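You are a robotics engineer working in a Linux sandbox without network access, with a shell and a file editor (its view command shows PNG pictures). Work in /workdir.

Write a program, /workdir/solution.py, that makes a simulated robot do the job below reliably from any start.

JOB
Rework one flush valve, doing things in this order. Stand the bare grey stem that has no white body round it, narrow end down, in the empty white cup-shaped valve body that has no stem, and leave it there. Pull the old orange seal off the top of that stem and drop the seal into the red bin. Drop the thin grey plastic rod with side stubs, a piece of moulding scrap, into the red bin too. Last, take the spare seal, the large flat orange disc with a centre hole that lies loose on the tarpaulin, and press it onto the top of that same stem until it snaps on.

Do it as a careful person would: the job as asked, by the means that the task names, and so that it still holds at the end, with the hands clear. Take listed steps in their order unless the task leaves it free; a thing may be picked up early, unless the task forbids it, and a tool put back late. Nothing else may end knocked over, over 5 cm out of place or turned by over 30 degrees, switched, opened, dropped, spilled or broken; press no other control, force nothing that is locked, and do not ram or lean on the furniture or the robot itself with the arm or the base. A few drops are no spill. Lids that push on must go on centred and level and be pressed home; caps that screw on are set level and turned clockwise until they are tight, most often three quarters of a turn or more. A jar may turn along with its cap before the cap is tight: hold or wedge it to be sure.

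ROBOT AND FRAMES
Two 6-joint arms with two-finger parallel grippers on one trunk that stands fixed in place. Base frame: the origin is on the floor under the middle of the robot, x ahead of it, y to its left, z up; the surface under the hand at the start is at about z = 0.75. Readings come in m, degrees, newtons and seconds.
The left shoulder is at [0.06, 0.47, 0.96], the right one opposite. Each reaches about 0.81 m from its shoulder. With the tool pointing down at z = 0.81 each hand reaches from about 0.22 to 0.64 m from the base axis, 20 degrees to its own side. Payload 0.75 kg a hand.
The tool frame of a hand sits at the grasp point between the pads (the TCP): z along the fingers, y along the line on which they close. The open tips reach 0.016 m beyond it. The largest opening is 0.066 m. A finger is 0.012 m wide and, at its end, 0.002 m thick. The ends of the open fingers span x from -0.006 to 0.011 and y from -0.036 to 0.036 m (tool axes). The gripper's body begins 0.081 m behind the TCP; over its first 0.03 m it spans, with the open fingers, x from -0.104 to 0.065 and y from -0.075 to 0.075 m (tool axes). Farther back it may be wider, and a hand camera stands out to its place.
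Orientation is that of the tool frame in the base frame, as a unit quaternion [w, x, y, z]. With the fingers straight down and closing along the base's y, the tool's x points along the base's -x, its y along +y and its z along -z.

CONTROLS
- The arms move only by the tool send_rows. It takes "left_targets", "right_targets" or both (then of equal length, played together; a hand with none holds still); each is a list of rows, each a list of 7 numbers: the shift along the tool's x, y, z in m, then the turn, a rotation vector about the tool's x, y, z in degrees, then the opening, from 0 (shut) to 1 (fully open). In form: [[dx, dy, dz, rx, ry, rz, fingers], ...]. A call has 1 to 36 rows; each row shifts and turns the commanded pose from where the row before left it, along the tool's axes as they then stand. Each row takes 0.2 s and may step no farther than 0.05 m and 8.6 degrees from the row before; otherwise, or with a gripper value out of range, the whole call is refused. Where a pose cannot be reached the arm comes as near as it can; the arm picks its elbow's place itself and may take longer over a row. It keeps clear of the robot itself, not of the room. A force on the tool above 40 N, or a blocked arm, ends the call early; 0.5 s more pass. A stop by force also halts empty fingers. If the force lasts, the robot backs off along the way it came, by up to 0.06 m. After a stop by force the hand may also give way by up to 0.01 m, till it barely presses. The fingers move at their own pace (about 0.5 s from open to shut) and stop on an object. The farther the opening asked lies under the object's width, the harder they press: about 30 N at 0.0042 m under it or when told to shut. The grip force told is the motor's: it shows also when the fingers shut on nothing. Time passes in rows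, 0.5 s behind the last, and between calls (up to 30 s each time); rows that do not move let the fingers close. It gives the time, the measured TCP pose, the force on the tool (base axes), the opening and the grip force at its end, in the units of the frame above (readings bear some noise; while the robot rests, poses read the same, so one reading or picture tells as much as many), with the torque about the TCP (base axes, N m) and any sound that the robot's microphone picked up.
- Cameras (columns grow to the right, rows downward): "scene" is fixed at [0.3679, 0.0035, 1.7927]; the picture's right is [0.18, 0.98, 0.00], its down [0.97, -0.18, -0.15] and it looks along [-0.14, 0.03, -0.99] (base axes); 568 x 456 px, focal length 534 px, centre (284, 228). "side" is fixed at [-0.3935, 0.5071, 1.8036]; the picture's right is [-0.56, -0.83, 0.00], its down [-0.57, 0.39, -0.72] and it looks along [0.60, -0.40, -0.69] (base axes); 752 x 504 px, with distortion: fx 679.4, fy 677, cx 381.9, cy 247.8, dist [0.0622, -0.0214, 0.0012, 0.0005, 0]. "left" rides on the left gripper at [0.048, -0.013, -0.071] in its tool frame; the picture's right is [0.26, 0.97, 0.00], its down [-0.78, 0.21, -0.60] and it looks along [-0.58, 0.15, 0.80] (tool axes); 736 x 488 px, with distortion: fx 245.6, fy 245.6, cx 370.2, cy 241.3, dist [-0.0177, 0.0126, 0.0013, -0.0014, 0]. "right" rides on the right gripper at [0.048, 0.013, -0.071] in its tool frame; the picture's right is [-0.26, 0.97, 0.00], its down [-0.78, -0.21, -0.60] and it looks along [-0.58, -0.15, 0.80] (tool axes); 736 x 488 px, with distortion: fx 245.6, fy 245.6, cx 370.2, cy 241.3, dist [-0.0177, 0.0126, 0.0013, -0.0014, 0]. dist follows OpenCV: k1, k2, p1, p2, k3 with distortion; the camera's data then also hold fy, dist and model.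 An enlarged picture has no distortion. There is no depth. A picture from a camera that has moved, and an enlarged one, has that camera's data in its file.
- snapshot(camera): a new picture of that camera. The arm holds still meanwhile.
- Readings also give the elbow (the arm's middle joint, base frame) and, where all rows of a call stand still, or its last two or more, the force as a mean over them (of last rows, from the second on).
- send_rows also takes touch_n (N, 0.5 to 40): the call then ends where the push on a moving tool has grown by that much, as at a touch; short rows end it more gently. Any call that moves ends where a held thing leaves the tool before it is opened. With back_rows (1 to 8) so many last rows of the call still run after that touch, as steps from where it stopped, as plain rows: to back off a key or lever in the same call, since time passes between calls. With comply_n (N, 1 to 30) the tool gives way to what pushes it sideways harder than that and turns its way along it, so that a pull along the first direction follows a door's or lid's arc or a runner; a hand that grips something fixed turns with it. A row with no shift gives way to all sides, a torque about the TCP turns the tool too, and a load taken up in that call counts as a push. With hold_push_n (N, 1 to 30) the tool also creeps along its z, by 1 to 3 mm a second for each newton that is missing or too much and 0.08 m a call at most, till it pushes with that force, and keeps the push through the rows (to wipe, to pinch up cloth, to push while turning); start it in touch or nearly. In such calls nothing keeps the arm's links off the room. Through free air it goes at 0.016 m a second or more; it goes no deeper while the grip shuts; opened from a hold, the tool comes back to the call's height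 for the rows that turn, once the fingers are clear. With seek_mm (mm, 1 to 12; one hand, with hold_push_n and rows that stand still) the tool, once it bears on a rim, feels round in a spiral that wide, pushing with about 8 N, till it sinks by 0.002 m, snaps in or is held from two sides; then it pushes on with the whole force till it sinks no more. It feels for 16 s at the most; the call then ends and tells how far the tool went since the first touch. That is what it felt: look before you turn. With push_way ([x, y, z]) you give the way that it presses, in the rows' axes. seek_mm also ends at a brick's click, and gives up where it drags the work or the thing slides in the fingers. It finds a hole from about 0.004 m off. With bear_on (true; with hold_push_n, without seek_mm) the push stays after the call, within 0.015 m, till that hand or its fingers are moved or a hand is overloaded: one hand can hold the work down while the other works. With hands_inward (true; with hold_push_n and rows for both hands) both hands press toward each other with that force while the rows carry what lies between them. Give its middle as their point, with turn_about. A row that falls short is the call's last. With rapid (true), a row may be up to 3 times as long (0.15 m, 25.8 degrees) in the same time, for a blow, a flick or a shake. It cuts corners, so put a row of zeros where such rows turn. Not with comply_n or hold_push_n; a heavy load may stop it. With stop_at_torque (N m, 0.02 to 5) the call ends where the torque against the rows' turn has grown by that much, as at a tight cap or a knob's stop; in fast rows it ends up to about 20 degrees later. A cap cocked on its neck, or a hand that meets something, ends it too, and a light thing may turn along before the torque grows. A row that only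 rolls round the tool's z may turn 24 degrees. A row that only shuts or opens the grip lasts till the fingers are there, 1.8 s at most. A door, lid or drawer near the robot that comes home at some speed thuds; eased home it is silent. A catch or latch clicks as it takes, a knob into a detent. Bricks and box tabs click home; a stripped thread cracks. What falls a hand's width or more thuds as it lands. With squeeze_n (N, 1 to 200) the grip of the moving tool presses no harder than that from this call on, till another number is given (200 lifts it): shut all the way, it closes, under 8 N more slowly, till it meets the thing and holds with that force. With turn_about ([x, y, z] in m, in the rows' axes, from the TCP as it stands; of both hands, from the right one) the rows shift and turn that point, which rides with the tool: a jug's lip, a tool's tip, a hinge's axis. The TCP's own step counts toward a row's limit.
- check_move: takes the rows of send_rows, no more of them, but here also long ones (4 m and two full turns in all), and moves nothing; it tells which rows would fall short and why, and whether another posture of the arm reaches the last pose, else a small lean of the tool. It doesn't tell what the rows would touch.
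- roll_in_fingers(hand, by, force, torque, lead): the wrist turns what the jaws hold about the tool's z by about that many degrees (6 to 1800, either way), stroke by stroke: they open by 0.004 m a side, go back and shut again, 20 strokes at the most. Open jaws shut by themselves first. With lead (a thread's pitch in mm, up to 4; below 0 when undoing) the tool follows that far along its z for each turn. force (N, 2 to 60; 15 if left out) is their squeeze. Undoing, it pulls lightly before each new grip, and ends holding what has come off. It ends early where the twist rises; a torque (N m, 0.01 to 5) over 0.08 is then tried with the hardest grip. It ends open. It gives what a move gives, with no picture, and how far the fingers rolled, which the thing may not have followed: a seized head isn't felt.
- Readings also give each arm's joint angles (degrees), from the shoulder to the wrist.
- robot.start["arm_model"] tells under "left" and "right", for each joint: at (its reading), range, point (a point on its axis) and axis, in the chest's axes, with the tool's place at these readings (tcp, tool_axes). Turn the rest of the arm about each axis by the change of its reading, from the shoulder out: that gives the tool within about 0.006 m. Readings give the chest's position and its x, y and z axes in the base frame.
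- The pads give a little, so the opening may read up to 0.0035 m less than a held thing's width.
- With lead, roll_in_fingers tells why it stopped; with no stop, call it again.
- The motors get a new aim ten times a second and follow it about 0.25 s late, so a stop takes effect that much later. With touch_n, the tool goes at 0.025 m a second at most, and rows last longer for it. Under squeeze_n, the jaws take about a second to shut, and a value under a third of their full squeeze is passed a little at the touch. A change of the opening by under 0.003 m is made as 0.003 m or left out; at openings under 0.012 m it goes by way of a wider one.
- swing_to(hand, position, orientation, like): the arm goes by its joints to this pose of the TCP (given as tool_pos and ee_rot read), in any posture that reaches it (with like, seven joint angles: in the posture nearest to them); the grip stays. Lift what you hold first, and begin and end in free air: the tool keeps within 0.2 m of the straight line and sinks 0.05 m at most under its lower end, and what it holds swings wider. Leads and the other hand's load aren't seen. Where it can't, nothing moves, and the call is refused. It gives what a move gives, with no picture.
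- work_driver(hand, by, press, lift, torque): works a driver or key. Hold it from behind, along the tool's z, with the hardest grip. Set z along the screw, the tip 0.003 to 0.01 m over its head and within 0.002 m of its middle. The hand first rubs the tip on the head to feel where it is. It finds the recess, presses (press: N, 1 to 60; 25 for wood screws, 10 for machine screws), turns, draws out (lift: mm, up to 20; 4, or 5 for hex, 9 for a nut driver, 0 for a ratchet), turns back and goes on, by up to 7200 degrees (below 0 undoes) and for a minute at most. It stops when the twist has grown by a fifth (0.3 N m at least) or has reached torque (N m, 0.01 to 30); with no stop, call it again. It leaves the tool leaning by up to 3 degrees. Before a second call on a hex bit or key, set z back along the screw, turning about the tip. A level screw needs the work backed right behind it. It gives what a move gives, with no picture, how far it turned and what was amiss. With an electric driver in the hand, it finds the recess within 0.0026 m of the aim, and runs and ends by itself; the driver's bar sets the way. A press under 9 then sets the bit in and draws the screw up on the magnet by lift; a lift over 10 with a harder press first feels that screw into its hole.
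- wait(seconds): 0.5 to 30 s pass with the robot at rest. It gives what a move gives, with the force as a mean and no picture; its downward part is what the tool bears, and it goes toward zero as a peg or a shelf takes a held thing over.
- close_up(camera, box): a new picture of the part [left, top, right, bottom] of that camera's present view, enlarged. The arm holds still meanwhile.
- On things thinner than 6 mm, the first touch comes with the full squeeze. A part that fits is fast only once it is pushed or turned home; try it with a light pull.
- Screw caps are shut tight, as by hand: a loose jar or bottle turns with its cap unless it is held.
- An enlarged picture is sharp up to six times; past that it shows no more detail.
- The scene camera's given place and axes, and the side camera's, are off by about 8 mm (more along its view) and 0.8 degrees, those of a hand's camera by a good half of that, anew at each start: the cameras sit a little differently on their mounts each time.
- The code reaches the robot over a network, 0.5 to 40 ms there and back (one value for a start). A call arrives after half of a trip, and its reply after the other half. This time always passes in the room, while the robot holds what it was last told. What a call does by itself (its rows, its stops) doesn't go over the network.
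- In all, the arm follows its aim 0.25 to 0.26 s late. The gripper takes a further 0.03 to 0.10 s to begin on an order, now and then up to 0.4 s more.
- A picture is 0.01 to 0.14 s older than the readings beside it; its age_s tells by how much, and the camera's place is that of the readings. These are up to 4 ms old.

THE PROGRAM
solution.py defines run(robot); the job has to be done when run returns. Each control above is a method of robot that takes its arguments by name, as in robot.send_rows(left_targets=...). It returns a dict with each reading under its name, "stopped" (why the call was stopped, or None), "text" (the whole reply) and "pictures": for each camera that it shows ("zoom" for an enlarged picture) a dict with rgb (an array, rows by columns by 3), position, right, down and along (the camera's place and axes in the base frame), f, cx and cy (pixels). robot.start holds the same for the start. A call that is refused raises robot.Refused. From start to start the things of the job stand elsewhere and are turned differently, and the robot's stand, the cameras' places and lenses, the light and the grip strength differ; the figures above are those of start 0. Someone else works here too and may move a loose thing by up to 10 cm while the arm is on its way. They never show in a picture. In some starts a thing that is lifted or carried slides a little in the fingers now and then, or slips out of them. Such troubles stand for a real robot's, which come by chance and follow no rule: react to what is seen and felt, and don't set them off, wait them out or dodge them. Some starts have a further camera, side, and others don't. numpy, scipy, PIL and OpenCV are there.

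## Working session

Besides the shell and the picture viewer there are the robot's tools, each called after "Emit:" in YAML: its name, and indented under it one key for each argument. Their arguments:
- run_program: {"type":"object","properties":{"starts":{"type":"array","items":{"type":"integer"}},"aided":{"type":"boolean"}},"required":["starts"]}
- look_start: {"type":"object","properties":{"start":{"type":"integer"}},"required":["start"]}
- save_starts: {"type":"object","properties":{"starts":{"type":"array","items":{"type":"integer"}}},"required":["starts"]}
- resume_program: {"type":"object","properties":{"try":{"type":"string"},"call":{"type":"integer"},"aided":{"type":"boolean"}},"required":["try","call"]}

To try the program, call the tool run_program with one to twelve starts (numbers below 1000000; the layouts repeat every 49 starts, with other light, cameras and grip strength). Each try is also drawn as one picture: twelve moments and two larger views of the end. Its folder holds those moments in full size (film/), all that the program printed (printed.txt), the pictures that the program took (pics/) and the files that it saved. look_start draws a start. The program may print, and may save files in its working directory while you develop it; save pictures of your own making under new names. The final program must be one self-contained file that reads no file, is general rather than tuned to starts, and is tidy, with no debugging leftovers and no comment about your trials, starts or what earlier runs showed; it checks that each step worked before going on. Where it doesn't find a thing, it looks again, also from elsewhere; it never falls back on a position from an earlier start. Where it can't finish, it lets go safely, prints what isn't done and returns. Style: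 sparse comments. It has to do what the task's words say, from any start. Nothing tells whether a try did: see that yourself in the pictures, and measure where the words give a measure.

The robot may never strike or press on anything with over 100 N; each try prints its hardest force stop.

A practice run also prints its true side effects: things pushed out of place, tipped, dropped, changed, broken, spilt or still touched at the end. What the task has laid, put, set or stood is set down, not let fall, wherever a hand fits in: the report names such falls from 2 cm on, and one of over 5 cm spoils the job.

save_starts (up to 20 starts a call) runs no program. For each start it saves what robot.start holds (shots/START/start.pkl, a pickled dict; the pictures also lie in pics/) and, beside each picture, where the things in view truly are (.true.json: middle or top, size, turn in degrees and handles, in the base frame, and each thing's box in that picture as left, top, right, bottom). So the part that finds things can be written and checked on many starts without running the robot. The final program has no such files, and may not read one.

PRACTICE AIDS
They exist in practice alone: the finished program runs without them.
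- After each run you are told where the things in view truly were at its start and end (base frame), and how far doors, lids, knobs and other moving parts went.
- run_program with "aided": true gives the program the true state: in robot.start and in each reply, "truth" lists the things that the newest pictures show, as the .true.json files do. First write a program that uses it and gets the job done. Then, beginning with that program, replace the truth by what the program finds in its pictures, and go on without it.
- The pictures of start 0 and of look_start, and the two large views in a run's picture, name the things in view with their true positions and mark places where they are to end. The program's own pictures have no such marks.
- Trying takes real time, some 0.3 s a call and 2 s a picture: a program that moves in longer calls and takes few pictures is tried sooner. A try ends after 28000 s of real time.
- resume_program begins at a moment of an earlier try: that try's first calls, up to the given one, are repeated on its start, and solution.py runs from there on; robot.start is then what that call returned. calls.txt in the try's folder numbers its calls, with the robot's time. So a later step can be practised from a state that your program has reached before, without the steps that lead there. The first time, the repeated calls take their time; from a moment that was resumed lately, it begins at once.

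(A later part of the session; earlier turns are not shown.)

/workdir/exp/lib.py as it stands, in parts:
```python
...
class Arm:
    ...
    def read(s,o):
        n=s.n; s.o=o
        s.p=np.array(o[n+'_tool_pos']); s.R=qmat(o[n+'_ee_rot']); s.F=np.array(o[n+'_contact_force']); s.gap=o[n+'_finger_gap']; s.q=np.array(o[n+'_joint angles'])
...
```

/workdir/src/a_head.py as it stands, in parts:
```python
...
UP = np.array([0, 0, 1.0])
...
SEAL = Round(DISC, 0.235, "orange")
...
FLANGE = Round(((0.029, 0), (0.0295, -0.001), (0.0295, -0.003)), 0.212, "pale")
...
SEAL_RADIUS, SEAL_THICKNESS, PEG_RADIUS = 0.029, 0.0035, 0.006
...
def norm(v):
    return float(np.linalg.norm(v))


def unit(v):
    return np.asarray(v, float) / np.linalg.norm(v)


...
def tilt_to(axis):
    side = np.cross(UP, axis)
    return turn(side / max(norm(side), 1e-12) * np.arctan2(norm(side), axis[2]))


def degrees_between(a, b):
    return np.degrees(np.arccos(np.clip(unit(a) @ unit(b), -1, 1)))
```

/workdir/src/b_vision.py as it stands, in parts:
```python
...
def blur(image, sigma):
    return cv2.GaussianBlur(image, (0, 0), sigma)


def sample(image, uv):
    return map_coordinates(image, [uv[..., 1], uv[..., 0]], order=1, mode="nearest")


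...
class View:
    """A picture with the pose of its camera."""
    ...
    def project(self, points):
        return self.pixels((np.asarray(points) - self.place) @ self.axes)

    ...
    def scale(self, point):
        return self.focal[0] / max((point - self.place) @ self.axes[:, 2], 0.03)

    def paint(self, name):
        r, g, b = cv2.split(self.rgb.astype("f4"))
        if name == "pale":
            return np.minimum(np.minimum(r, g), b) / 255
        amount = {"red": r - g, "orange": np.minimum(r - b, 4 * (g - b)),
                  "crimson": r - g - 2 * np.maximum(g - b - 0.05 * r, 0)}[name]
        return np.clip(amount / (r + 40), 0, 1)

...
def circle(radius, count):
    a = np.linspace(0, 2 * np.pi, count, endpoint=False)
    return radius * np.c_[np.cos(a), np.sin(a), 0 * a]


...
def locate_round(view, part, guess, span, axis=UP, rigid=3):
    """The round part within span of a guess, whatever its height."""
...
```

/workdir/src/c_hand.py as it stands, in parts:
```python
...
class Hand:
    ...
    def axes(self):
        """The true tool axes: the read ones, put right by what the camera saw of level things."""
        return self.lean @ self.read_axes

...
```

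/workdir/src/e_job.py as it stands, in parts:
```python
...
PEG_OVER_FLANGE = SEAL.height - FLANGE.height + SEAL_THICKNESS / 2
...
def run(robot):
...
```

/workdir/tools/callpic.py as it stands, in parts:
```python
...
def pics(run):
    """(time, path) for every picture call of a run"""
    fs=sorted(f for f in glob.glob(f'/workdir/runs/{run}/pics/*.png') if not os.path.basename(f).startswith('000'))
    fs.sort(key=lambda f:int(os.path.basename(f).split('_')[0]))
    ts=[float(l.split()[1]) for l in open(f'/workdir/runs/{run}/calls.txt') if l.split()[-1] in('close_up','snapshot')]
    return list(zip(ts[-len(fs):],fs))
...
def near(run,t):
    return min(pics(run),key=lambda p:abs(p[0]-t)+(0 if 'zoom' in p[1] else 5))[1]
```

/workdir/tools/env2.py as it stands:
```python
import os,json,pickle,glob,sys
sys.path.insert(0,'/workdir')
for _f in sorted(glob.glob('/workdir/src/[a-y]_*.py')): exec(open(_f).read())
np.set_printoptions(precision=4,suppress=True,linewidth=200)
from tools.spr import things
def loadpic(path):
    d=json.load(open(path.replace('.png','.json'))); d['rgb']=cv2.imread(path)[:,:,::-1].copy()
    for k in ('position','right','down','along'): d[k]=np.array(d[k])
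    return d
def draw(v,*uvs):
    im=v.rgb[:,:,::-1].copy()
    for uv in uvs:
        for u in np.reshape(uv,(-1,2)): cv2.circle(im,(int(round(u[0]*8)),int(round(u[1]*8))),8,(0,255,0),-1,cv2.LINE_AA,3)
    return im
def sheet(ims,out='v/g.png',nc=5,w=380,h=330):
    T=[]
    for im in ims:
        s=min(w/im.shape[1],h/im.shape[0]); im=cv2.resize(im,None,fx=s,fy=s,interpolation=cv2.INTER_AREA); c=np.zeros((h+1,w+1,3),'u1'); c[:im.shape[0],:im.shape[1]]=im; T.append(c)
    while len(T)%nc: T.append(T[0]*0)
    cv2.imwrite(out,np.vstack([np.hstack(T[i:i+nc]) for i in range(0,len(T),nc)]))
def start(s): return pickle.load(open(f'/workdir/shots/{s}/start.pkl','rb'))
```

```bash
cd /workdir; awk '/== bin_sprue/,0' runs/043_start1093/trace.txt | awk '/locate FLANGE/{f=1} f' | grep -v "ease\|vantage\|locate SEAL" | sed 's/  */ /g; s/ off .*//; s/ L / /' | awk '/nudge/{n++; last=$0; next} n{print "   push x" n, substr(last,index(last,"F ")); n=0} {print}' | grep -v track | cut -c1-110 | head -75
```

```text
 324.6 locate FLANGE [0.3447 0.2212 0.9663] d [-5.6 -1.6 0.8] n [-1.5 -0.5] fit 0.88
 330.5 locate FLANGE [0.3407 0.2129 0.9615] d [-4. -8.4 -4.8] n [-0. -6.5] fit 0.49
 335.3 locate FLANGE [0.3443 0.2165 0.9631] d [3.6 3.6 1.6] n [0. 0.] fit 0.63
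 peg [ 0.1 5.3 -9.2]
 peg [-0.2 2.8 -6.8]
 360.2 bear at [ 0.4 0.3 -0.9] free 4 F [ 4.3 -3.3 12.6]
 peg [ 0.3 0.4 -3.2]
   push x8 F [ 8.8 -9.4 32. ]
 sunk
 peg [ 1.6 -1.5 -5.7]
 373.1 bear at [ 1.2 -0.2 1.1] free 4 F [ 1.3 -1.4 12.3]
 peg [-0.9 -1. -3.2]
 peg [ 0.5 -0.6 -6. ]
 388.4 bear at [-0.4 -0.1 -1.7] free 4 F [ 11.5 -10.6 12.4]
 peg [ 0.7 0.5 -3.2]
 peg [ 0.3 0.3 -5.7]
 397.9 bear at [ 0.7 -0.2 0.3] free 4 F [ 0.2 0.2 12.1]
 peg [ 0.5 1.2 -3.2]
 peg [-0.1 -0.2 -6.3]
 412.3 bear at [ 0.3 0. -1. ] free 4 F [ 11.2 -12. 11.1]
 peg [ 2. -0.5 -3.2]
 peg [-1. 0.4 -5.4]
 421.7 bear at [-0.3 -0. 0.6] free 11.3 F [ 9.8 -9.5 17.6]
 peg [ 0.5 0.7 -3.2]
 peg [-0.7 -1.2 -6.3]
 433.5 bear at [ 0.9 -1.3 1.2] free 4 F [ 7.9 -7.4 17.9]
 peg [-1.2 1.8 -3.2]
 peg [-0.7 -0.5 -6.5]
 439.4 bear at [ 0.5 -0.4 -0.1] free 4 F [10.4 -9.9 12.4]
 peg [-0.9 0.3 -3.2]
 peg [-0.3 -0.6 -6.2]
 447.4 bear at [-0.8 -0.4 -1.6] free 4 F [ 11.4 -11.7 10.2]
 peg [ 2. -0.5 -3.2]
 peg [-0.4 -0.3 -6.1]
 453.4 bear at [ 1. -1.1 1.9] free 4 F [ 5.5 -6. 13.5]
 peg [-2.1 0.5 -3.2]
 peg [-0.3 -0.6 -6. ]
 459.5 bear at [ 0.4 -0.6 -0.3] free 4 F [ 11.1 -11.4 13.2]
 peg [-1. 0.9 -3.2]
 peg [ 0.9 -1.4 -5.5]
 464.0 bear at [ 0.7 -0.8 -1.5] free 4 F [ 11.7 -11. 10.9]
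 peg [ 2. -0.5 -3.2]
 peg [ 0.1 -1.2 -6.2]
 472.1 bear at [0.1 0.2 1.8] free 5.2 F [-0.9 0.1 16.9]
 peg [-0.6 -0.8 -3.2]
 peg [-1. -1. -5.2]
 483.0 bear at [-0.2 -0.4 -2.1] free 4 F [ 12.4 -11.4 11.3]
 peg [ 2. -0.5 -3.2]
 peg [-0.3 0. -5.3]
 491.7 bear at [-0.2 -1.1 -0.6] free 7.3 F [ 7.5 -7.4 17.1]
 peg [ 2. -0.5 -3.2]
Trouble: the spare seal does not snap on.
 494.3 recovered at call 640 load spare
 498.1 glance bare stem[0.3456 0.2282 0.962 ]
 502.5 locate FLANGE [0.3475 0.223 0.9644] d [3.2 6.5 1.3] n [0.8 6.5] fit 0.76
 506.6 locate FLANGE [0.3473 0.2229 0.965 ] d [-0.2 -0.1 0.7] n [-0.4 0.4] fit 0.90
 509.6 locate FLANGE [0.3466 0.224 0.9654] d [-0.7 1.2 0.4] n [0. 0.] fit 0.68
 peg [-0.7 6.7 -8.7]
 peg [ 1. -5.3 -6. ]
 521.5 bear at [ 0.6 -0.5 -2.1] free 4 F [ 4.1 -2.6 11.3]
 peg [ 0.3 1.5 -3.2]
 peg [ 0.2 3.5 -6.1]
 526.7 bear at [ 2.7 -4.1 0.2] free 4 F [ 10.5 -10.8 12.5]
 peg [-0.2 -1.5 -3.2]
 peg [ 1.4 -4.7 -7. ]
 539.1 bear at [-0.5 -1.2 -3.1] free 4 F [ 3.9 -4.7 11. ]
 sunk
   push x5 F [ 8.7 -7.3 25.5]
 543.4 TEXT call 709 heard: snap
   push x1 F [ 7.8 -8. 27.5]
 546.1 fingers 1 0.0659 [0.3463 0.2248 0.9989] F [-3.9 1.6 1.2]
 549.6 let go
 551.9 locate CUP [0.3479 0.2275 0.8714] d [-0.5 1.7 0.8] n [0. 0.] fit 0.52
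== fit_spare done at call 721, 552 s
Done.
```

```bash
cd /workdir && grep -B14 -A3 "^Trouble" runs/043_start1103/trace.txt | grep -v "ease" | cut -c1-130 | sed 's/  */ /g'; for r in runs/043_*; do grep -B2 "bear" $r/trace.txt | grep -B1 -A0 "xxxx" ; grep -A1 "L track" $r/trace.txt | grep -B1 -A0 zzz; awk '/L locate/{l=$0; k=NR} /bear/{if(NR-k<=2 && l ~ /SEAL|FLANGE/ && prev !~ /peg/) print FILENAME, substr(l,index(l,"locate"))} {prev=$0}' $r/trace.txt | head -2 | sed 's/runs.043_start//; s/.trace.txt//; s/\[0\.[^]]*\]//; s/  */ /g'; done
```

```text
 281.9 L track [0.5095 0.268 1.04 ] err [ 0.2 1.7 -1. ] off [-1.4 -1.6 6.2] F [ 1. -2.3 -8. ]
 283.2 L locate SEAL [0.4927 0.281 1.0702] d [ 0. 0.8 -0.2] n [-1.3 0.8] fit 0.93
 283.2 L vantage [51.7 18.8 95. ]
 285.6 L locate FLANGE [0.3431 0.2031 0.9635] d [-1.2 5.2 -3.2] n [0.6 0.5] fit 0.76
 285.6 L locate SEAL [0.3998 0.2207 1.0664] d [-0.6 0.5 -0.2] n [0.7 0.9] fit 0.92
 285.6 L vantage [47.6 27.5 50. ]
 288.9 L track [0.3926 0.2286 1.0281] err [-0.6 -1.2 0.2] off [-1.6 0.9 -5. ] F [ 16.3 -12. 4.5]
 288.9 L locate FLANGE [0.3416 0.2019 0.9648] d [-1.5 -1.2 1.3] n [-0.7 -0.4] fit 0.65
 288.9 L vantage [24.6 4.3 42. ]
 291.3 L track [0.368 0.2043 1.0213] err [1.3 0.6 0.8] off [-3.9 -1.5 -6.1] F [ 15.1 -10.6 4. ]
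 291.3 L locate FLANGE [0.3416 0.2 0.9648] d [ 0. -2. 0.] n [0. 0.] fit 0.46
 301.0 L track [0.3434 0.1979 1.0134] err [0.6 0.2 0.6] off [ -3.2 -0.7 -15.2] F [ 5.6 -4.6 2.5]
 301.0 L locate SEAL [0.3423 0.2001 0.9995] d [-0. 0. 0.] n [-0.5 0.4] fit 0.91
 peg None
Trouble: the peg is not seen under the seal.
 302.8 L recovered at call 343 load spare
 302.8 L locate SEAL [0.3414 0.2033 1.0666] d [-0. -0. -0.1] n [ 0.3 -0.3] fit 0.92
1080 locate SEAL d [-0.3 0.5 0.2] n [-0.3 0.1] fit 0.86
1080 locate FLANGE d [-0.2 0.3 0.3] n [0. 0.1] fit 0.62
1083 locate SEAL d [-0. -0.4 -0. ] n [-0.6 -0.1] fit 0.92
1083 locate FLANGE d [ 0.2 0.6 -0.3] n [-0.5 0.4] fit 0.68
1087 locate SEAL d [ 0.9 -0.4 0.5] n [-0.6 0.2] fit 0.92
1091 locate SEAL d [ 0.2 -0. 0.2] n [-0.3 0.2] fit 0.85
1091 locate FLANGE d [-0.8 0.3 0.3] n [-0.6 0.6] fit 0.57
1093 locate SEAL d [ 1.3 -0.3 0.3] n [-0.2 -0.2] fit 0.82
1093 locate FLANGE d [0.1 0.6 0.5] n [-0.2 0.7] fit 0.60
1097 locate SEAL d [0.2 0.6 0.1] n [-0.6 0.2] fit 0.88
1097 locate FLANGE d [ 0. -0.3 -0.2] n [-0.5 -0.3] fit 0.63
1103 locate SEAL d [ 0.4 0.2 -0.3] n [ 0.2 -0.1] fit 0.91
1126 locate SEAL d [ 1.2 -0.1 0.2] n [0.2 0.3] fit 0.88
1126 locate FLANGE d [-0.3 -0. -0.1] n [-0.2 0.1] fit 0.67
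```

```bash
cd /workdir && cat tools/t_peg.py | head -40; grep "locate SEAL" runs/043_start1093/trace.txt | awk '$1>335' | awk '{print $1}' | tr '\n' ' '; python3 - <<'E'
from tools.env2 import *
from tools.callpic import pics,near
R='043_start1093'
P=[(t,f) for t,f in pics(R) if 324<t<545 and 'zoom' in f]
print(len(P))
sel=[P[0],P[2],P[3],P[4],P[5],P[6]]+[p for p in P if 412<p[0]<413][:1]+[p for p in P if 509<p[0]<527][:5]
print([p[0] for p in sel])
sheet([cv2.imread(f) for t,f in sel]+[cv2.imread(near('043_start1103',t)) for t in (288.9,291.3,301.0)],nc=5,w=330,h=270)
E
```

```text
exec(open('/workdir/tools/env2.py').read())
a=np.linspace(0,2*np.pi,28,endpoint=False); ring=lambda r,z: np.c_[r*np.cos(a),r*np.sin(a),0*a+z]
def crop(v,f,P,half=.009,n=280):
    uv0=v.project(f.centre); k=n/(2*half*v.scale(f.centre))
    M=np.array([[k,0,n/2-k*uv0[0]],[0,k,n/2-k*uv0[1]]]); im=cv2.warpAffine(v.rgb[:,:,::-1],M,(n,n),flags=cv2.INTER_CUBIC)
    for u in v.project(P)@M[:,:2].T+M[:,2]: cv2.circle(im,(int(u[0]),int(u[1])),1,(0,255,0),-1)
    return im
def seal_in(v):
    g=v.place+.1*unit(v.axes@[(368-v.middle[0])/v.focal[0],(244-v.middle[1])/v.focal[0],1])
    return locate_round(v,SEAL,g,.015,rigid=0)
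if __name__=='__main__':
    ims=[]; prev=None
    for p,h in [(f'025_start0/pics/{k}_zoom.png',0) for k in (464,497,530,572,596,615)]+[('027_start0/pics/461_zoom.png',0),('027_start0/pics/456_zoom.png',0),('026_start0/pics/460_zoom.png',-.00475),('026_start0/pics/456_zoom.png',-.0008)]:
        v=View(loadpic('runs/'+p)); f=seal_in(v)
        if '456' in p:
            T=v.axes@unit(np.array([0,0,1.]))
            pv,pf=prev; d=np.array(loadpic('runs/'+p)['position'])-pv.place; f=SimpleNamespace(centre=pf.centre+d,axis=pf.axis,fit=0)
            f=fit_round(v,blur(v.paint('orange'),1),SEAL,f.centre,f.axis,5)
        prev=v,f
        g=find_peg(v,f,f.centre[2]-.00325-h)
        print(p,round(f.fit,2),np.degrees(f.axis[:2]).round(1),'off',((g.centre-f.centre)*1e3)[:2].round(2),round(g.support,1))
        ims.append(crop(v,f,ring(.006,0)+g.centre))
    sheet(ims,nc=5,w=280,h=280)
345.1 352.3 360.2 367.3 369.5 373.1 382.6 388.4 395.0 397.9 408.6 412.3 420.2 421.7 429.7 433.5 436.4 439.4 442.4 447.4 451.8 453.4 457.2 459.5 461.1 464.0 469.2 472.1 478.6 483.0 488.8 491.7 494.3 498.1 502.5 512.1 514.3 521.5 525.2 526.7 531.1 539.1 551.9 49
[324.6, 330.5, 335.3, 345.1, 352.3, 360.2, 412.3, 509.6, 512.1, 514.3, 521.5, 525.2]
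```

View /workdir/v/g.png

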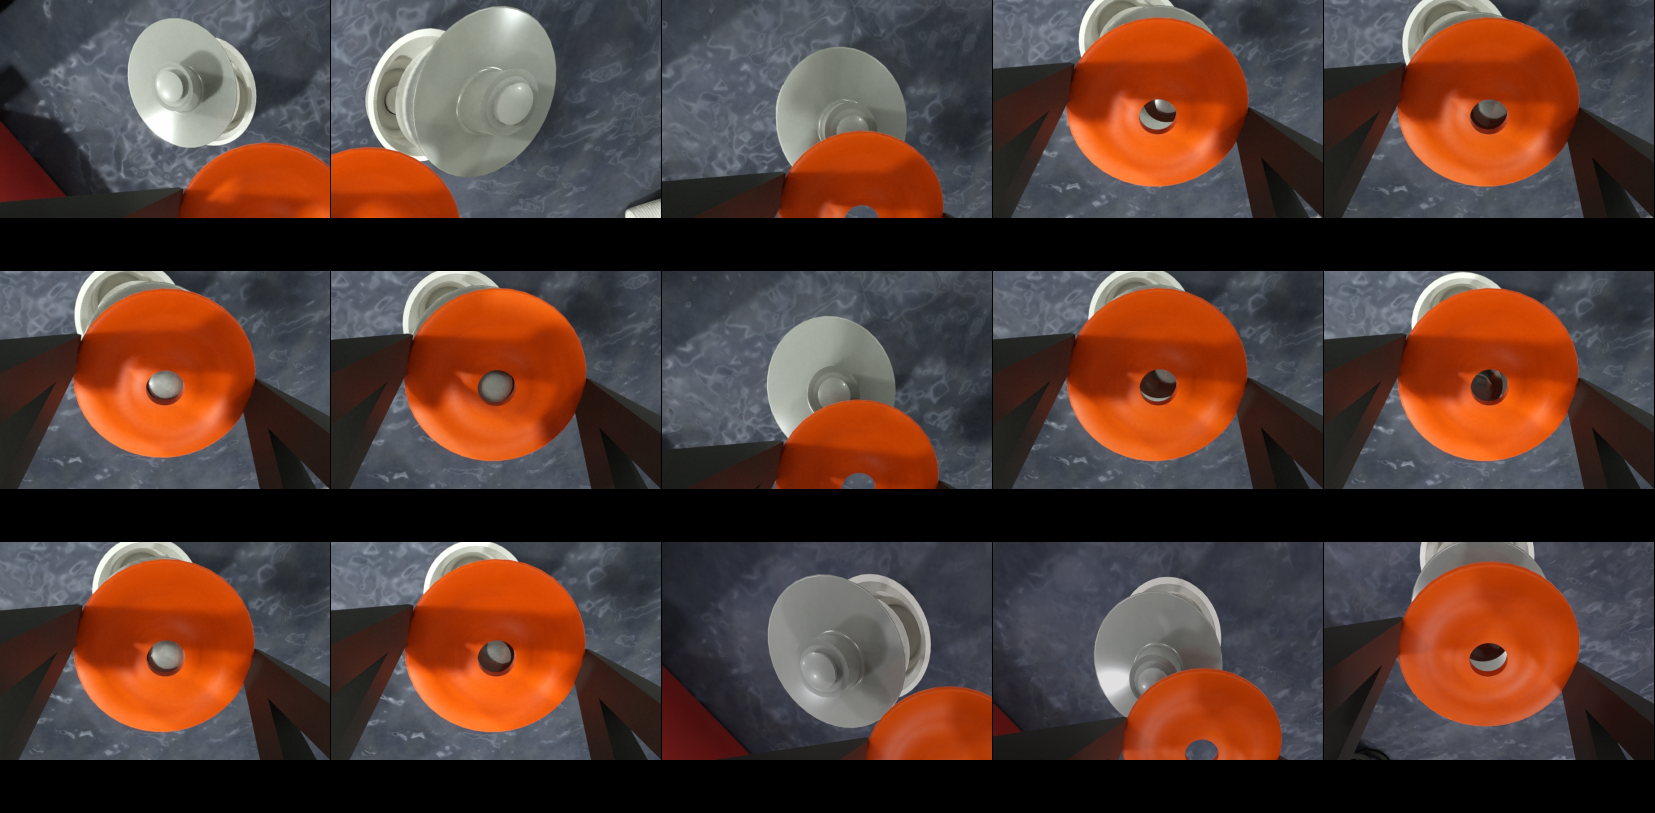

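```bash
cd /workdir && cat > tools/fl_set.py <<'E'
"""All FLANGE looks of traced runs: picture, result, guess."""
import re,glob,os,numpy as np
from tools.callpic import pics
def looks(run,part='FLANGE'):
    P=[(t,f) for t,f in pics(run) if 'zoom' in f]; out=[]; k=0
    L=[l for l in open(f'/workdir/runs/{run}/trace.txt') if re.match(r' *[\d.]+ [LR] (locate|sprue|mount)',l) or l.startswith('==')]
    stage='prepare'
    for l in L:
        if l.startswith('=='): stage=l.split()[1]; continue
        t=float(l.split()[0])
        if 'mount' in l: continue
        while k<len(P) and P[k][0]<t-.06: k+=1
        if k>=len(P): break
        f=P[k][1]; k+=1
        if f'locate {part} ' in l and 'NONE' not in l:
            v=[np.array(list(map(float,m.split()))) for m in re.findall(r'\[([^\]]*)\]',l)]
            out.append(dict(run=run,t=t,file=f,centre=v[0],guess=v[0]-v[1]/1e3,n=v[2],fit=float(l.split()[-1]),stage=stage))
    return out
E
python3 - <<'E'
from tools.env2 import *
from tools.fl_set import looks
for r in sorted(glob.glob('runs/04[23]_*')):
    r=os.path.basename(r)
    L=[l for l in looks(r) if l['stage']=='bin_sprue']
    print(r[4:],' | '.join(f"{((l['centre']-l['guess'])*1e3).round().astype(int)} {np.hypot(*l['n']):.1f}° {l['fit']:.2f}" for l in L[:6]))
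E
```

```text
start1031 
start1048 
start1065 [-2  7 -1] 0.6° 0.88 | [-1 -1  0] 0.7° 0.72 | [ 3 -2  0] 0.0° 0.53
start1070 [-4  4  1] 0.5° 0.94 | [ 2 -2 -1] 1.8° 0.66 | [0 0 0] 0.0° 0.48
start1071 [-4  2  0] 0.3° 0.85 | [1 1 0] 0.7° 0.74 | [0 0 0] 0.0° 0.68
start1073 [-6  0  0] 1.5° 0.97 | [4 2 0] 3.5° 0.82 | [-1  2 -1] 0.0° 0.69
start1074 [-8  4  1] 2.0° 0.94 | [11  1 -1] 3.7° 0.82 | [-4  2 -2] 0.0° 0.50
start1077 [-6  6 -1] 0.4° 0.75 | [-1 -3  2] 1.8° 0.72 | [ 4 -1  0] 0.0° 0.68
start1080 [-6  1 -1] 1.4° 0.88 | [ 3  0 -1] 1.4° 0.72 | [ 0 -1  1] 0.0° 0.68
start1083 [-6  0  0] 1.7° 0.81 | [ 2 -1 -1] 1.1° 0.74 | [-1  1  0] 0.0° 0.63
start1087 [-7  0 -1] 1.9° 0.80 | [ 6  1 -3] 3.6° 0.77 | [-1  0  1] 0.0° 0.43
start1091 [-6  1  2] 1.8° 0.92 | [2 0 0] 0.6° 0.94 | [2 0 0] 0.0° 0.67
start1093 [-6 -2  1] 1.6° 0.88 | [-4 -8 -5] 6.5° 0.49 | [4 4 2] 0.0° 0.63 | [3 7 1] 6.5° 0.76 | [0 0 1] 0.6° 0.90 | [-1  1  0] 0.0° 0.68
start1097 [-4 -4  0] 1.1° 0.87 | [1 3 0] 0.9° 0.80 | [0 1 0] 0.0° 0.69
start1103 [-1  5 -3] 0.8° 0.76 | [-2 -1  1] 0.8° 0.65 | [ 0 -2  0] 0.0° 0.46 | [ 2  0 -1] 1.2° 0.76 | [-2  0  0] 0.6° 0.76 | [ 0 -1  1] 0.0° 0.42
start1126 [-5  1  1] 2.3° 0.81 | [0 3 1] 0.6° 0.73 | [ 1 -1  0] 0.0° 0.53
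```

```bash
cd /workdir && for r in runs/04[23]_*; do echo -n "${r:14} "; awk '/== bin_sprue/,0' $r/trace.txt | awk '/peg/{if(n++<2) printf "%s ", substr($0,index($0,"peg")+4)} /peg/{f=1} f&&/bear/{b++} END{print " landings", b}' | sed 's/  */ /g'; done
```

```text
1031  landings 
1048  landings 
1065 [-1.2 -1.2 -8.3] [ 0.4 0. -5.2] landings 2
1070 [ 0.1 5.8 -9. ] [ 0.1 -4.5 -6.8] landings 9
1071 [ 0. -1. -9.6] [ 1.2 -0.6 -5.9] landings 3
1073 [-0.8 -2. -9.3] [-0.2 -0.5 -6.4] landings 2
1074 [-0. -3. -9.] [-0.4 0. -5.7] landings 2
1077 [ 0.5 -0. -9.5] [-0.1 0.8 -6.9] landings 2
1080 [ 4.1 -0.6 -9.7] [-4. 1.4 -5.2] landings 2
1083 [ 0.7 1. -8.7] [-0.2 1. -6.5] landings 1
1087 [ 0.2 6.3 -10.2] [-0.2 -5. -5.8] landings 3
1091 [ 0.1 0.4 -9.8] [ 1. 0.5 -7.2] landings 3
1093 [ 0.1 5.3 -9.2] [-0.2 2.8 -6.8] landings 18
1097 [-0.5 1.3 -8.1] [ 0.5 0.2 -7.3] landings 1
1103 None is not seen under the seal. landings 5
1126 [ 0.1 0.2 -9.6] [ 2.8 -1.2 -4.3] landings 2
```

```bash
cd /workdir && cat > tools/peg_set.py <<'E'
from tools.env2 import *
from tools.fl_set import looks
import re
def seal_fit(v):
    g=v.place+.1*unit(v.axes@[(v.size[0]/2-v.middle[0])/v.focal[0],(v.size[1]/2-v.middle[1])/v.focal[0],1])
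    f=locate_round(v,SEAL,g,.015,rigid=0); f.view=v
    return f
def pegs(run):
    """Looks at the held seal above the peg, with the view moved so that the seal is where the run saw it."""
    T=open(f'/workdir/runs/{run}/trace.txt').read().split('\n')
    nxt={}
    for a,b in zip(T,T[1:]):
        if 'locate SEAL ' in a and (b.strip().startswith('peg') or 'sunk' in b): nxt[float(a.split()[0])]=b.strip()
    L=[l for l in looks(run,'SEAL') if l['stage']=='bin_sprue']
    out=[]
    for l in L:
        if l['t'] in nxt:
            v=View(loadpic(l['file'])); f=seal_fit(v)
            axis=unit([*np.radians(l['n']),1]); R=tilt_to(axis)@tilt_to(f.axis).T
            v.axes=R@v.axes; v.place=l['centre']+R@(v.place-f.centre)
            out.append(SimpleNamespace(run=run,t=l['t'],view=v,centre=l['centre'],axis=axis,said=nxt[l['t']]))
    return out
def crop(s,rings=(),half=.009,n=200,gain=1.):
    v=s.view; uv0=v.project(s.centre); k=n/(2*half*v.scale(s.centre))
    M=np.array([[k,0,n/2-k*uv0[0]],[0,k,n/2-k*uv0[1]]]); im=cv2.warpAffine(v.rgb[:,:,::-1],M,(n,n),flags=cv2.INTER_CUBIC)
    im=(255*(im/255.)**gain).astype('u1')
    for P,col in rings:
        for u in v.project(P)@M[:,:2].T+M[:,2]: cv2.circle(im,(int(u[0]),int(u[1])),1,col,-1)
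    return im
if __name__=='__main__':
    S=[]
    for r in sorted(glob.glob('/workdir/runs/04[23]_*')): S+=pegs(os.path.basename(r))
    pickle.dump([vars(s)|dict(view=vars(s.view)) for s in S],open('/workdir/v/pegs.pkl','wb')); print(len(S))
def load():
    S=[]
    for d in pickle.load(open('/workdir/v/pegs.pkl','rb')):
        v=View.__new__(View); vars(v).update(d['view']); S.append(SimpleNamespace(**(d|dict(view=v))))
    return S
E
python3 -m tools.peg_set && python3 - <<'E'
from tools.peg_set import *
S=load(); ims=[]
runs=sorted({s.run for s in S})
for k in (0,1):
  for r in runs:
    s=[s for s in S if s.run==r][k]
    m=re.findall(r'\[(.*)\]',s.said); rings=[]
    if m: rings=[(s.centre+np.array(list(map(float,m[0].split())))/1e3+circle(.006,24),(0,255,0))]
    im=crop(s,rings,gain=.6); cv2.putText(im,r[-4:],(2,14),0,.5,(255,255,255)); ims.append(im)
sheet(ims,nc=7,w=200,h=200)
E
```

```text
127
```

View /workdir/v/g.png

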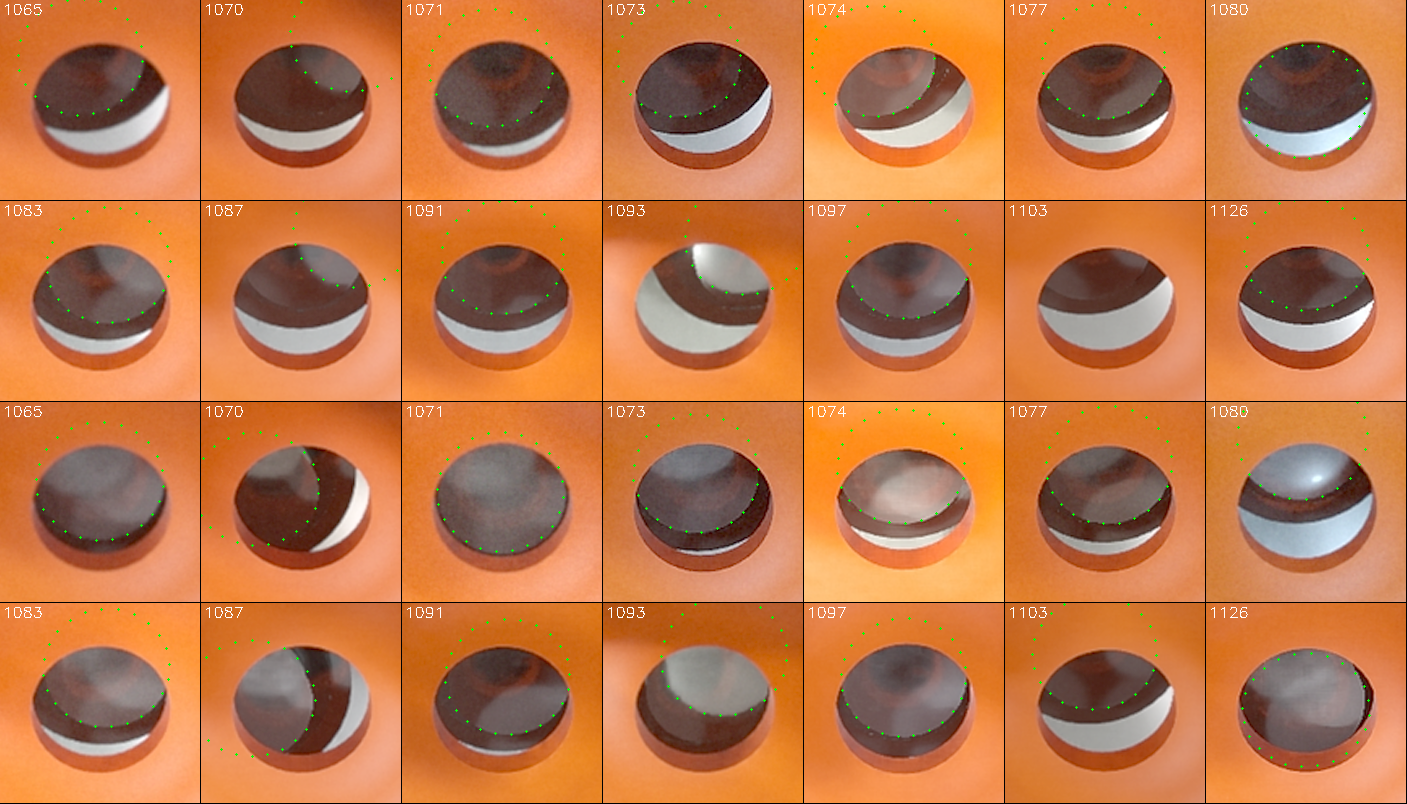

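```bash
cd /workdir && python3 - <<'E'
from tools.peg_set import *
S=load()
# looks with a trusted peg: fit the collar's radius for a few heights
good=[]
for s in S:
    m=re.findall(r'\[(.*)\]',s.said)
    if not m: continue
    d=np.array(list(map(float,m[0].split())))/1e3
    if d[2]<-.005 and norm(d[:2])<.0032 and s.run[-4:] not in('1093','1070'): good.append((s,s.centre+d))
out=circle(1,180)
for h in (0.002,0.0035,0.005):
  R=[]
  for s,peg in good:
    v=s.view; im=np.log(blur(v.paint('pale'),.8)+.05); best=[]
    rs=np.arange(.007,.012,.0001)
    for r in rs:
        rays=peg-h*UP+r*out-v.place; seen=True
        for face in (-.5,.5):
            hole=s.centre+face*SEAL_THICKNESS*s.axis-v.place
            seen=seen&(np.linalg.norm(rays*(hole@s.axis/(rays@s.axis))[:,None]-hole,axis=1)<PEG_RADIUS-.0003)
        a,b=(sample(im,v.project(v.place+rays+d*out)) for d in(-.00025,.00025))
        best.append((np.tanh((b-a)/.5)*seen).sum())
    if max(best)>20: R.append((rs[np.argmax(best)]*1e3,degrees_between(v.place-peg,UP)))
  R=np.array(R); print(h,len(R),np.median(R[:,0]).round(2),R[:,0].std().round(2),np.polyfit(R[:,1],R[:,0],1),np.percentile(R[:,1],[0,50,100]).round())
ims=[]
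for r,k in (('043_start1091',1),('042_start1074',1),('043_start1097',1)):
    l=[l for l in looks(r) if l['stage']=='bin_sprue'][k]; v=View(loadpic(l['file']))
    f=locate_round(v,FLANGE,l['centre'],.02); s=SimpleNamespace(view=v,centre=f.centre+.02*f.axis)
    ring=lambda r,z:(circle(r,30)+z*UP)@tilt_to(f.axis).T+f.centre
    ims.append(crop(s,[(ring(.006,PEG_OVER_FLANGE),(0,255,0)),(ring(.009,PEG_OVER_FLANGE-.0035),(0,0,255))],half=.02,n=420))
sheet(ims,nc=3,w=420,h=420)
E
```

```text
0.002 21 8.8 0.16 [-0.0273  9.4499] [19. 25. 32.]
0.0035 21 9.5 0.14 [0.011  9.2416] [19. 25. 32.]
0.005 20 10.3 0.21 [0.0409 9.2407] [19. 24. 32.]
```

```bash
cd /workdir && wc -l src/*.py && cat mk.sh && grep -n "^def \|^class " src/b_vision.py
```

```text
   74 src/a_head.py
  364 src/b_vision.py
  253 src/c_hand.py
  150 src/d_plan.py
  699 src/e_job.py
  113 src/z_debug.py
 1653 total
#!/bin/bash
# ./mk.sh [final|truth|trace] [extra.py]
cd /workdir
cat src/[a-y]_*.py > solution.py
if [ "$1" != final ]; then
  [ "$1" = truth ] && echo "DEBUG_TRUTH = True" >> solution.py || echo "DEBUG_TRUTH = False" >> solution.py
  [ -n "$2" ] && cat $2 >> solution.py
  cat src/z_debug.py >> solution.py
fi
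python3 -m py_compile solution.py
4:def blur(image, sigma):
8:def sample(image, uv):
12:def peaks(score, count, spacing):
20:def edges(image, uv, normal, reach):
32:class View:
83:def around(point, radius):
87:def circle(radius, count):
92:def painted_share(view, paint, centre, radius):
98:def clutter_round(view, centre):
107:def silhouette(view, part, centre, axis, count=120):
124:def fit_round(view, image, part, centre, axis=UP, rigid=0):
150:def locate_round(view, part, guess, span, axis=UP, rigid=3):
177:def find_round(view, part, area=BENCH):
207:def find_peg(seal, z):
231:def has_sunk(seal):
239:def find_rods(view, area, shortest=0.085):
270:def bin_corners(centre, yaw, margin=0):
275:def bin_shadow(view, centre, yaw, margin=0):
281:def bin_colour(view):
285:def bin_has_moved(view, known):
291:def find_bin(view):
317:def fingertip_outline(gap):
331:def fit_mount(views, gaps):
```

```bash
cd /workdir && cat tools/peg_set.py && cat src/a_head.py
```

```text
from tools.env2 import *
from tools.fl_set import looks
import re
def seal_fit(v):
    g=v.place+.1*unit(v.axes@[(v.size[0]/2-v.middle[0])/v.focal[0],(v.size[1]/2-v.middle[1])/v.focal[0],1])
    f=locate_round(v,SEAL,g,.015,rigid=0); f.view=v
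    return f
def pegs(run):
    """Looks at the held seal above the peg, with the view moved so that the seal is where the run saw it."""
    T=open(f'/workdir/runs/{run}/trace.txt').read().split('\n')
    nxt={}
    for a,b in zip(T,T[1:]):
        if 'locate SEAL ' in a and (b.strip().startswith('peg') or 'sunk' in b): nxt[float(a.split()[0])]=b.strip()
    L=[l for l in looks(run,'SEAL') if l['stage']=='bin_sprue']
    out=[]
    for l in L:
        if l['t'] in nxt:
            v=View(loadpic(l['file'])); f=seal_fit(v)
            axis=unit([*np.radians(l['n']),1]); R=tilt_to(axis)@tilt_to(f.axis).T
            v.axes=R@v.axes; v.place=l['centre']+R@(v.place-f.centre)
            out.append(SimpleNamespace(run=run,t=l['t'],view=v,centre=l['centre'],axis=axis,said=nxt[l['t']]))
    return out
def crop(s,rings=(),half=.009,n=200,gain=1.):
    v=s.view; uv0=v.project(s.centre); k=n/(2*half*v.scale(s.centre))
    M=np.array([[k,0,n/2-k*uv0[0]],[0,k,n/2-k*uv0[1]]]); im=cv2.warpAffine(v.rgb[:,:,::-1],M,(n,n),flags=cv2.INTER_CUBIC)
    im=(255*(im/255.)**gain).astype('u1')
    for P,col in rings:
        for u in v.project(P)@M[:,:2].T+M[:,2]: cv2.circle(im,(int(u[0]),int(u[1])),1,col,-1)
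    return im
if __name__=='__main__':
    S=[]
    for r in sorted(glob.glob('/workdir/runs/04[23]_*')): S+=pegs(os.path.basename(r))
    pickle.dump([vars(s)|dict(view=vars(s.view)) for s in S],open('/workdir/v/pegs.pkl','wb')); print(len(S))
def load():
    S=[]
    for d in pickle.load(open('/workdir/v/pegs.pkl','rb')):
        v=View.__new__(View); vars(v).update(d['view']); S.append(SimpleNamespace(**(d|dict(view=v))))
    return S
"""Rework one flush valve: stem into its body, old seal and sprue into the bin, spare seal on."""
from collections import Counter, namedtuple
from itertools import product
from types import SimpleNamespace

import cv2
import numpy as np
from scipy.ndimage import map_coordinates
from scipy.optimize import least_squares
from scipy.spatial import cKDTree
from scipy.spatial.transform import Rotation

UP = np.array([0, 0, 1.0])
FLAT = np.array([1, 1, 0.0])
TABLE = 0.75
BENCH = ((0.16, -0.42), (0.76, 0.50))
WIDE_BENCH = ((0.16, -0.42), (0.80, 0.80))

# Round parts: outline as (radius, height) about a centre, that centre's height, and colour.
Round = namedtuple("Round", "outline height paint")
DISC = ((0.0283, 0.00175), (0.029, 0.0009), (0.029, -0.0009), (0.0283, -0.00175))
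SEAL = Round(DISC, 0.235, "orange")
SEAL_FROM_BELOW = Round(DISC, 0.235, "red")
SPARE = Round(DISC, 0.002, "orange")
FLANGE = Round(((0.029, 0), (0.0295, -0.001), (0.0295, -0.003)), 0.212, "pale")
CUP = Round(((0.0385, 0), (0.039, -0.001), (0.039, -0.012), (0.0328, -0.013), (0.0328, -0.105),
             (0.025, -0.118)), 0.118, "pale")
SEAL_RADIUS, SEAL_THICKNESS, PEG_RADIUS = 0.029, 0.0035, 0.006
SPRUE_LENGTH, SPRUE_RADIUS = 0.099, 0.003
BIN_SIZE = np.array([0.20, 0.26, 0.125])


class Trouble(Exception):
    """A step did not go as it should."""


def need(found, trouble):
    if not found:
        raise Trouble(trouble)
    return found


def first(things):
    return next(iter(things), None)


def norm(v):
    return float(np.linalg.norm(v))


def unit(v):
    return np.asarray(v, float) / np.linalg.norm(v)


def turn(rotvec):
    return Rotation.from_rotvec(rotvec).as_matrix()


def rotvec(matrix):
    return Rotation.from_matrix(matrix).as_rotvec()


def bearing(angle):
    return np.array([np.cos(angle), np.sin(angle), 0])


def tilt_to(axis):
    side = np.cross(UP, axis)
    return turn(side / max(norm(side), 1e-12) * np.arctan2(norm(side), axis[2]))


def degrees_between(a, b):
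    return np.degrees(np.arccos(np.clip(unit(a) @ unit(b), -1, 1)))
```

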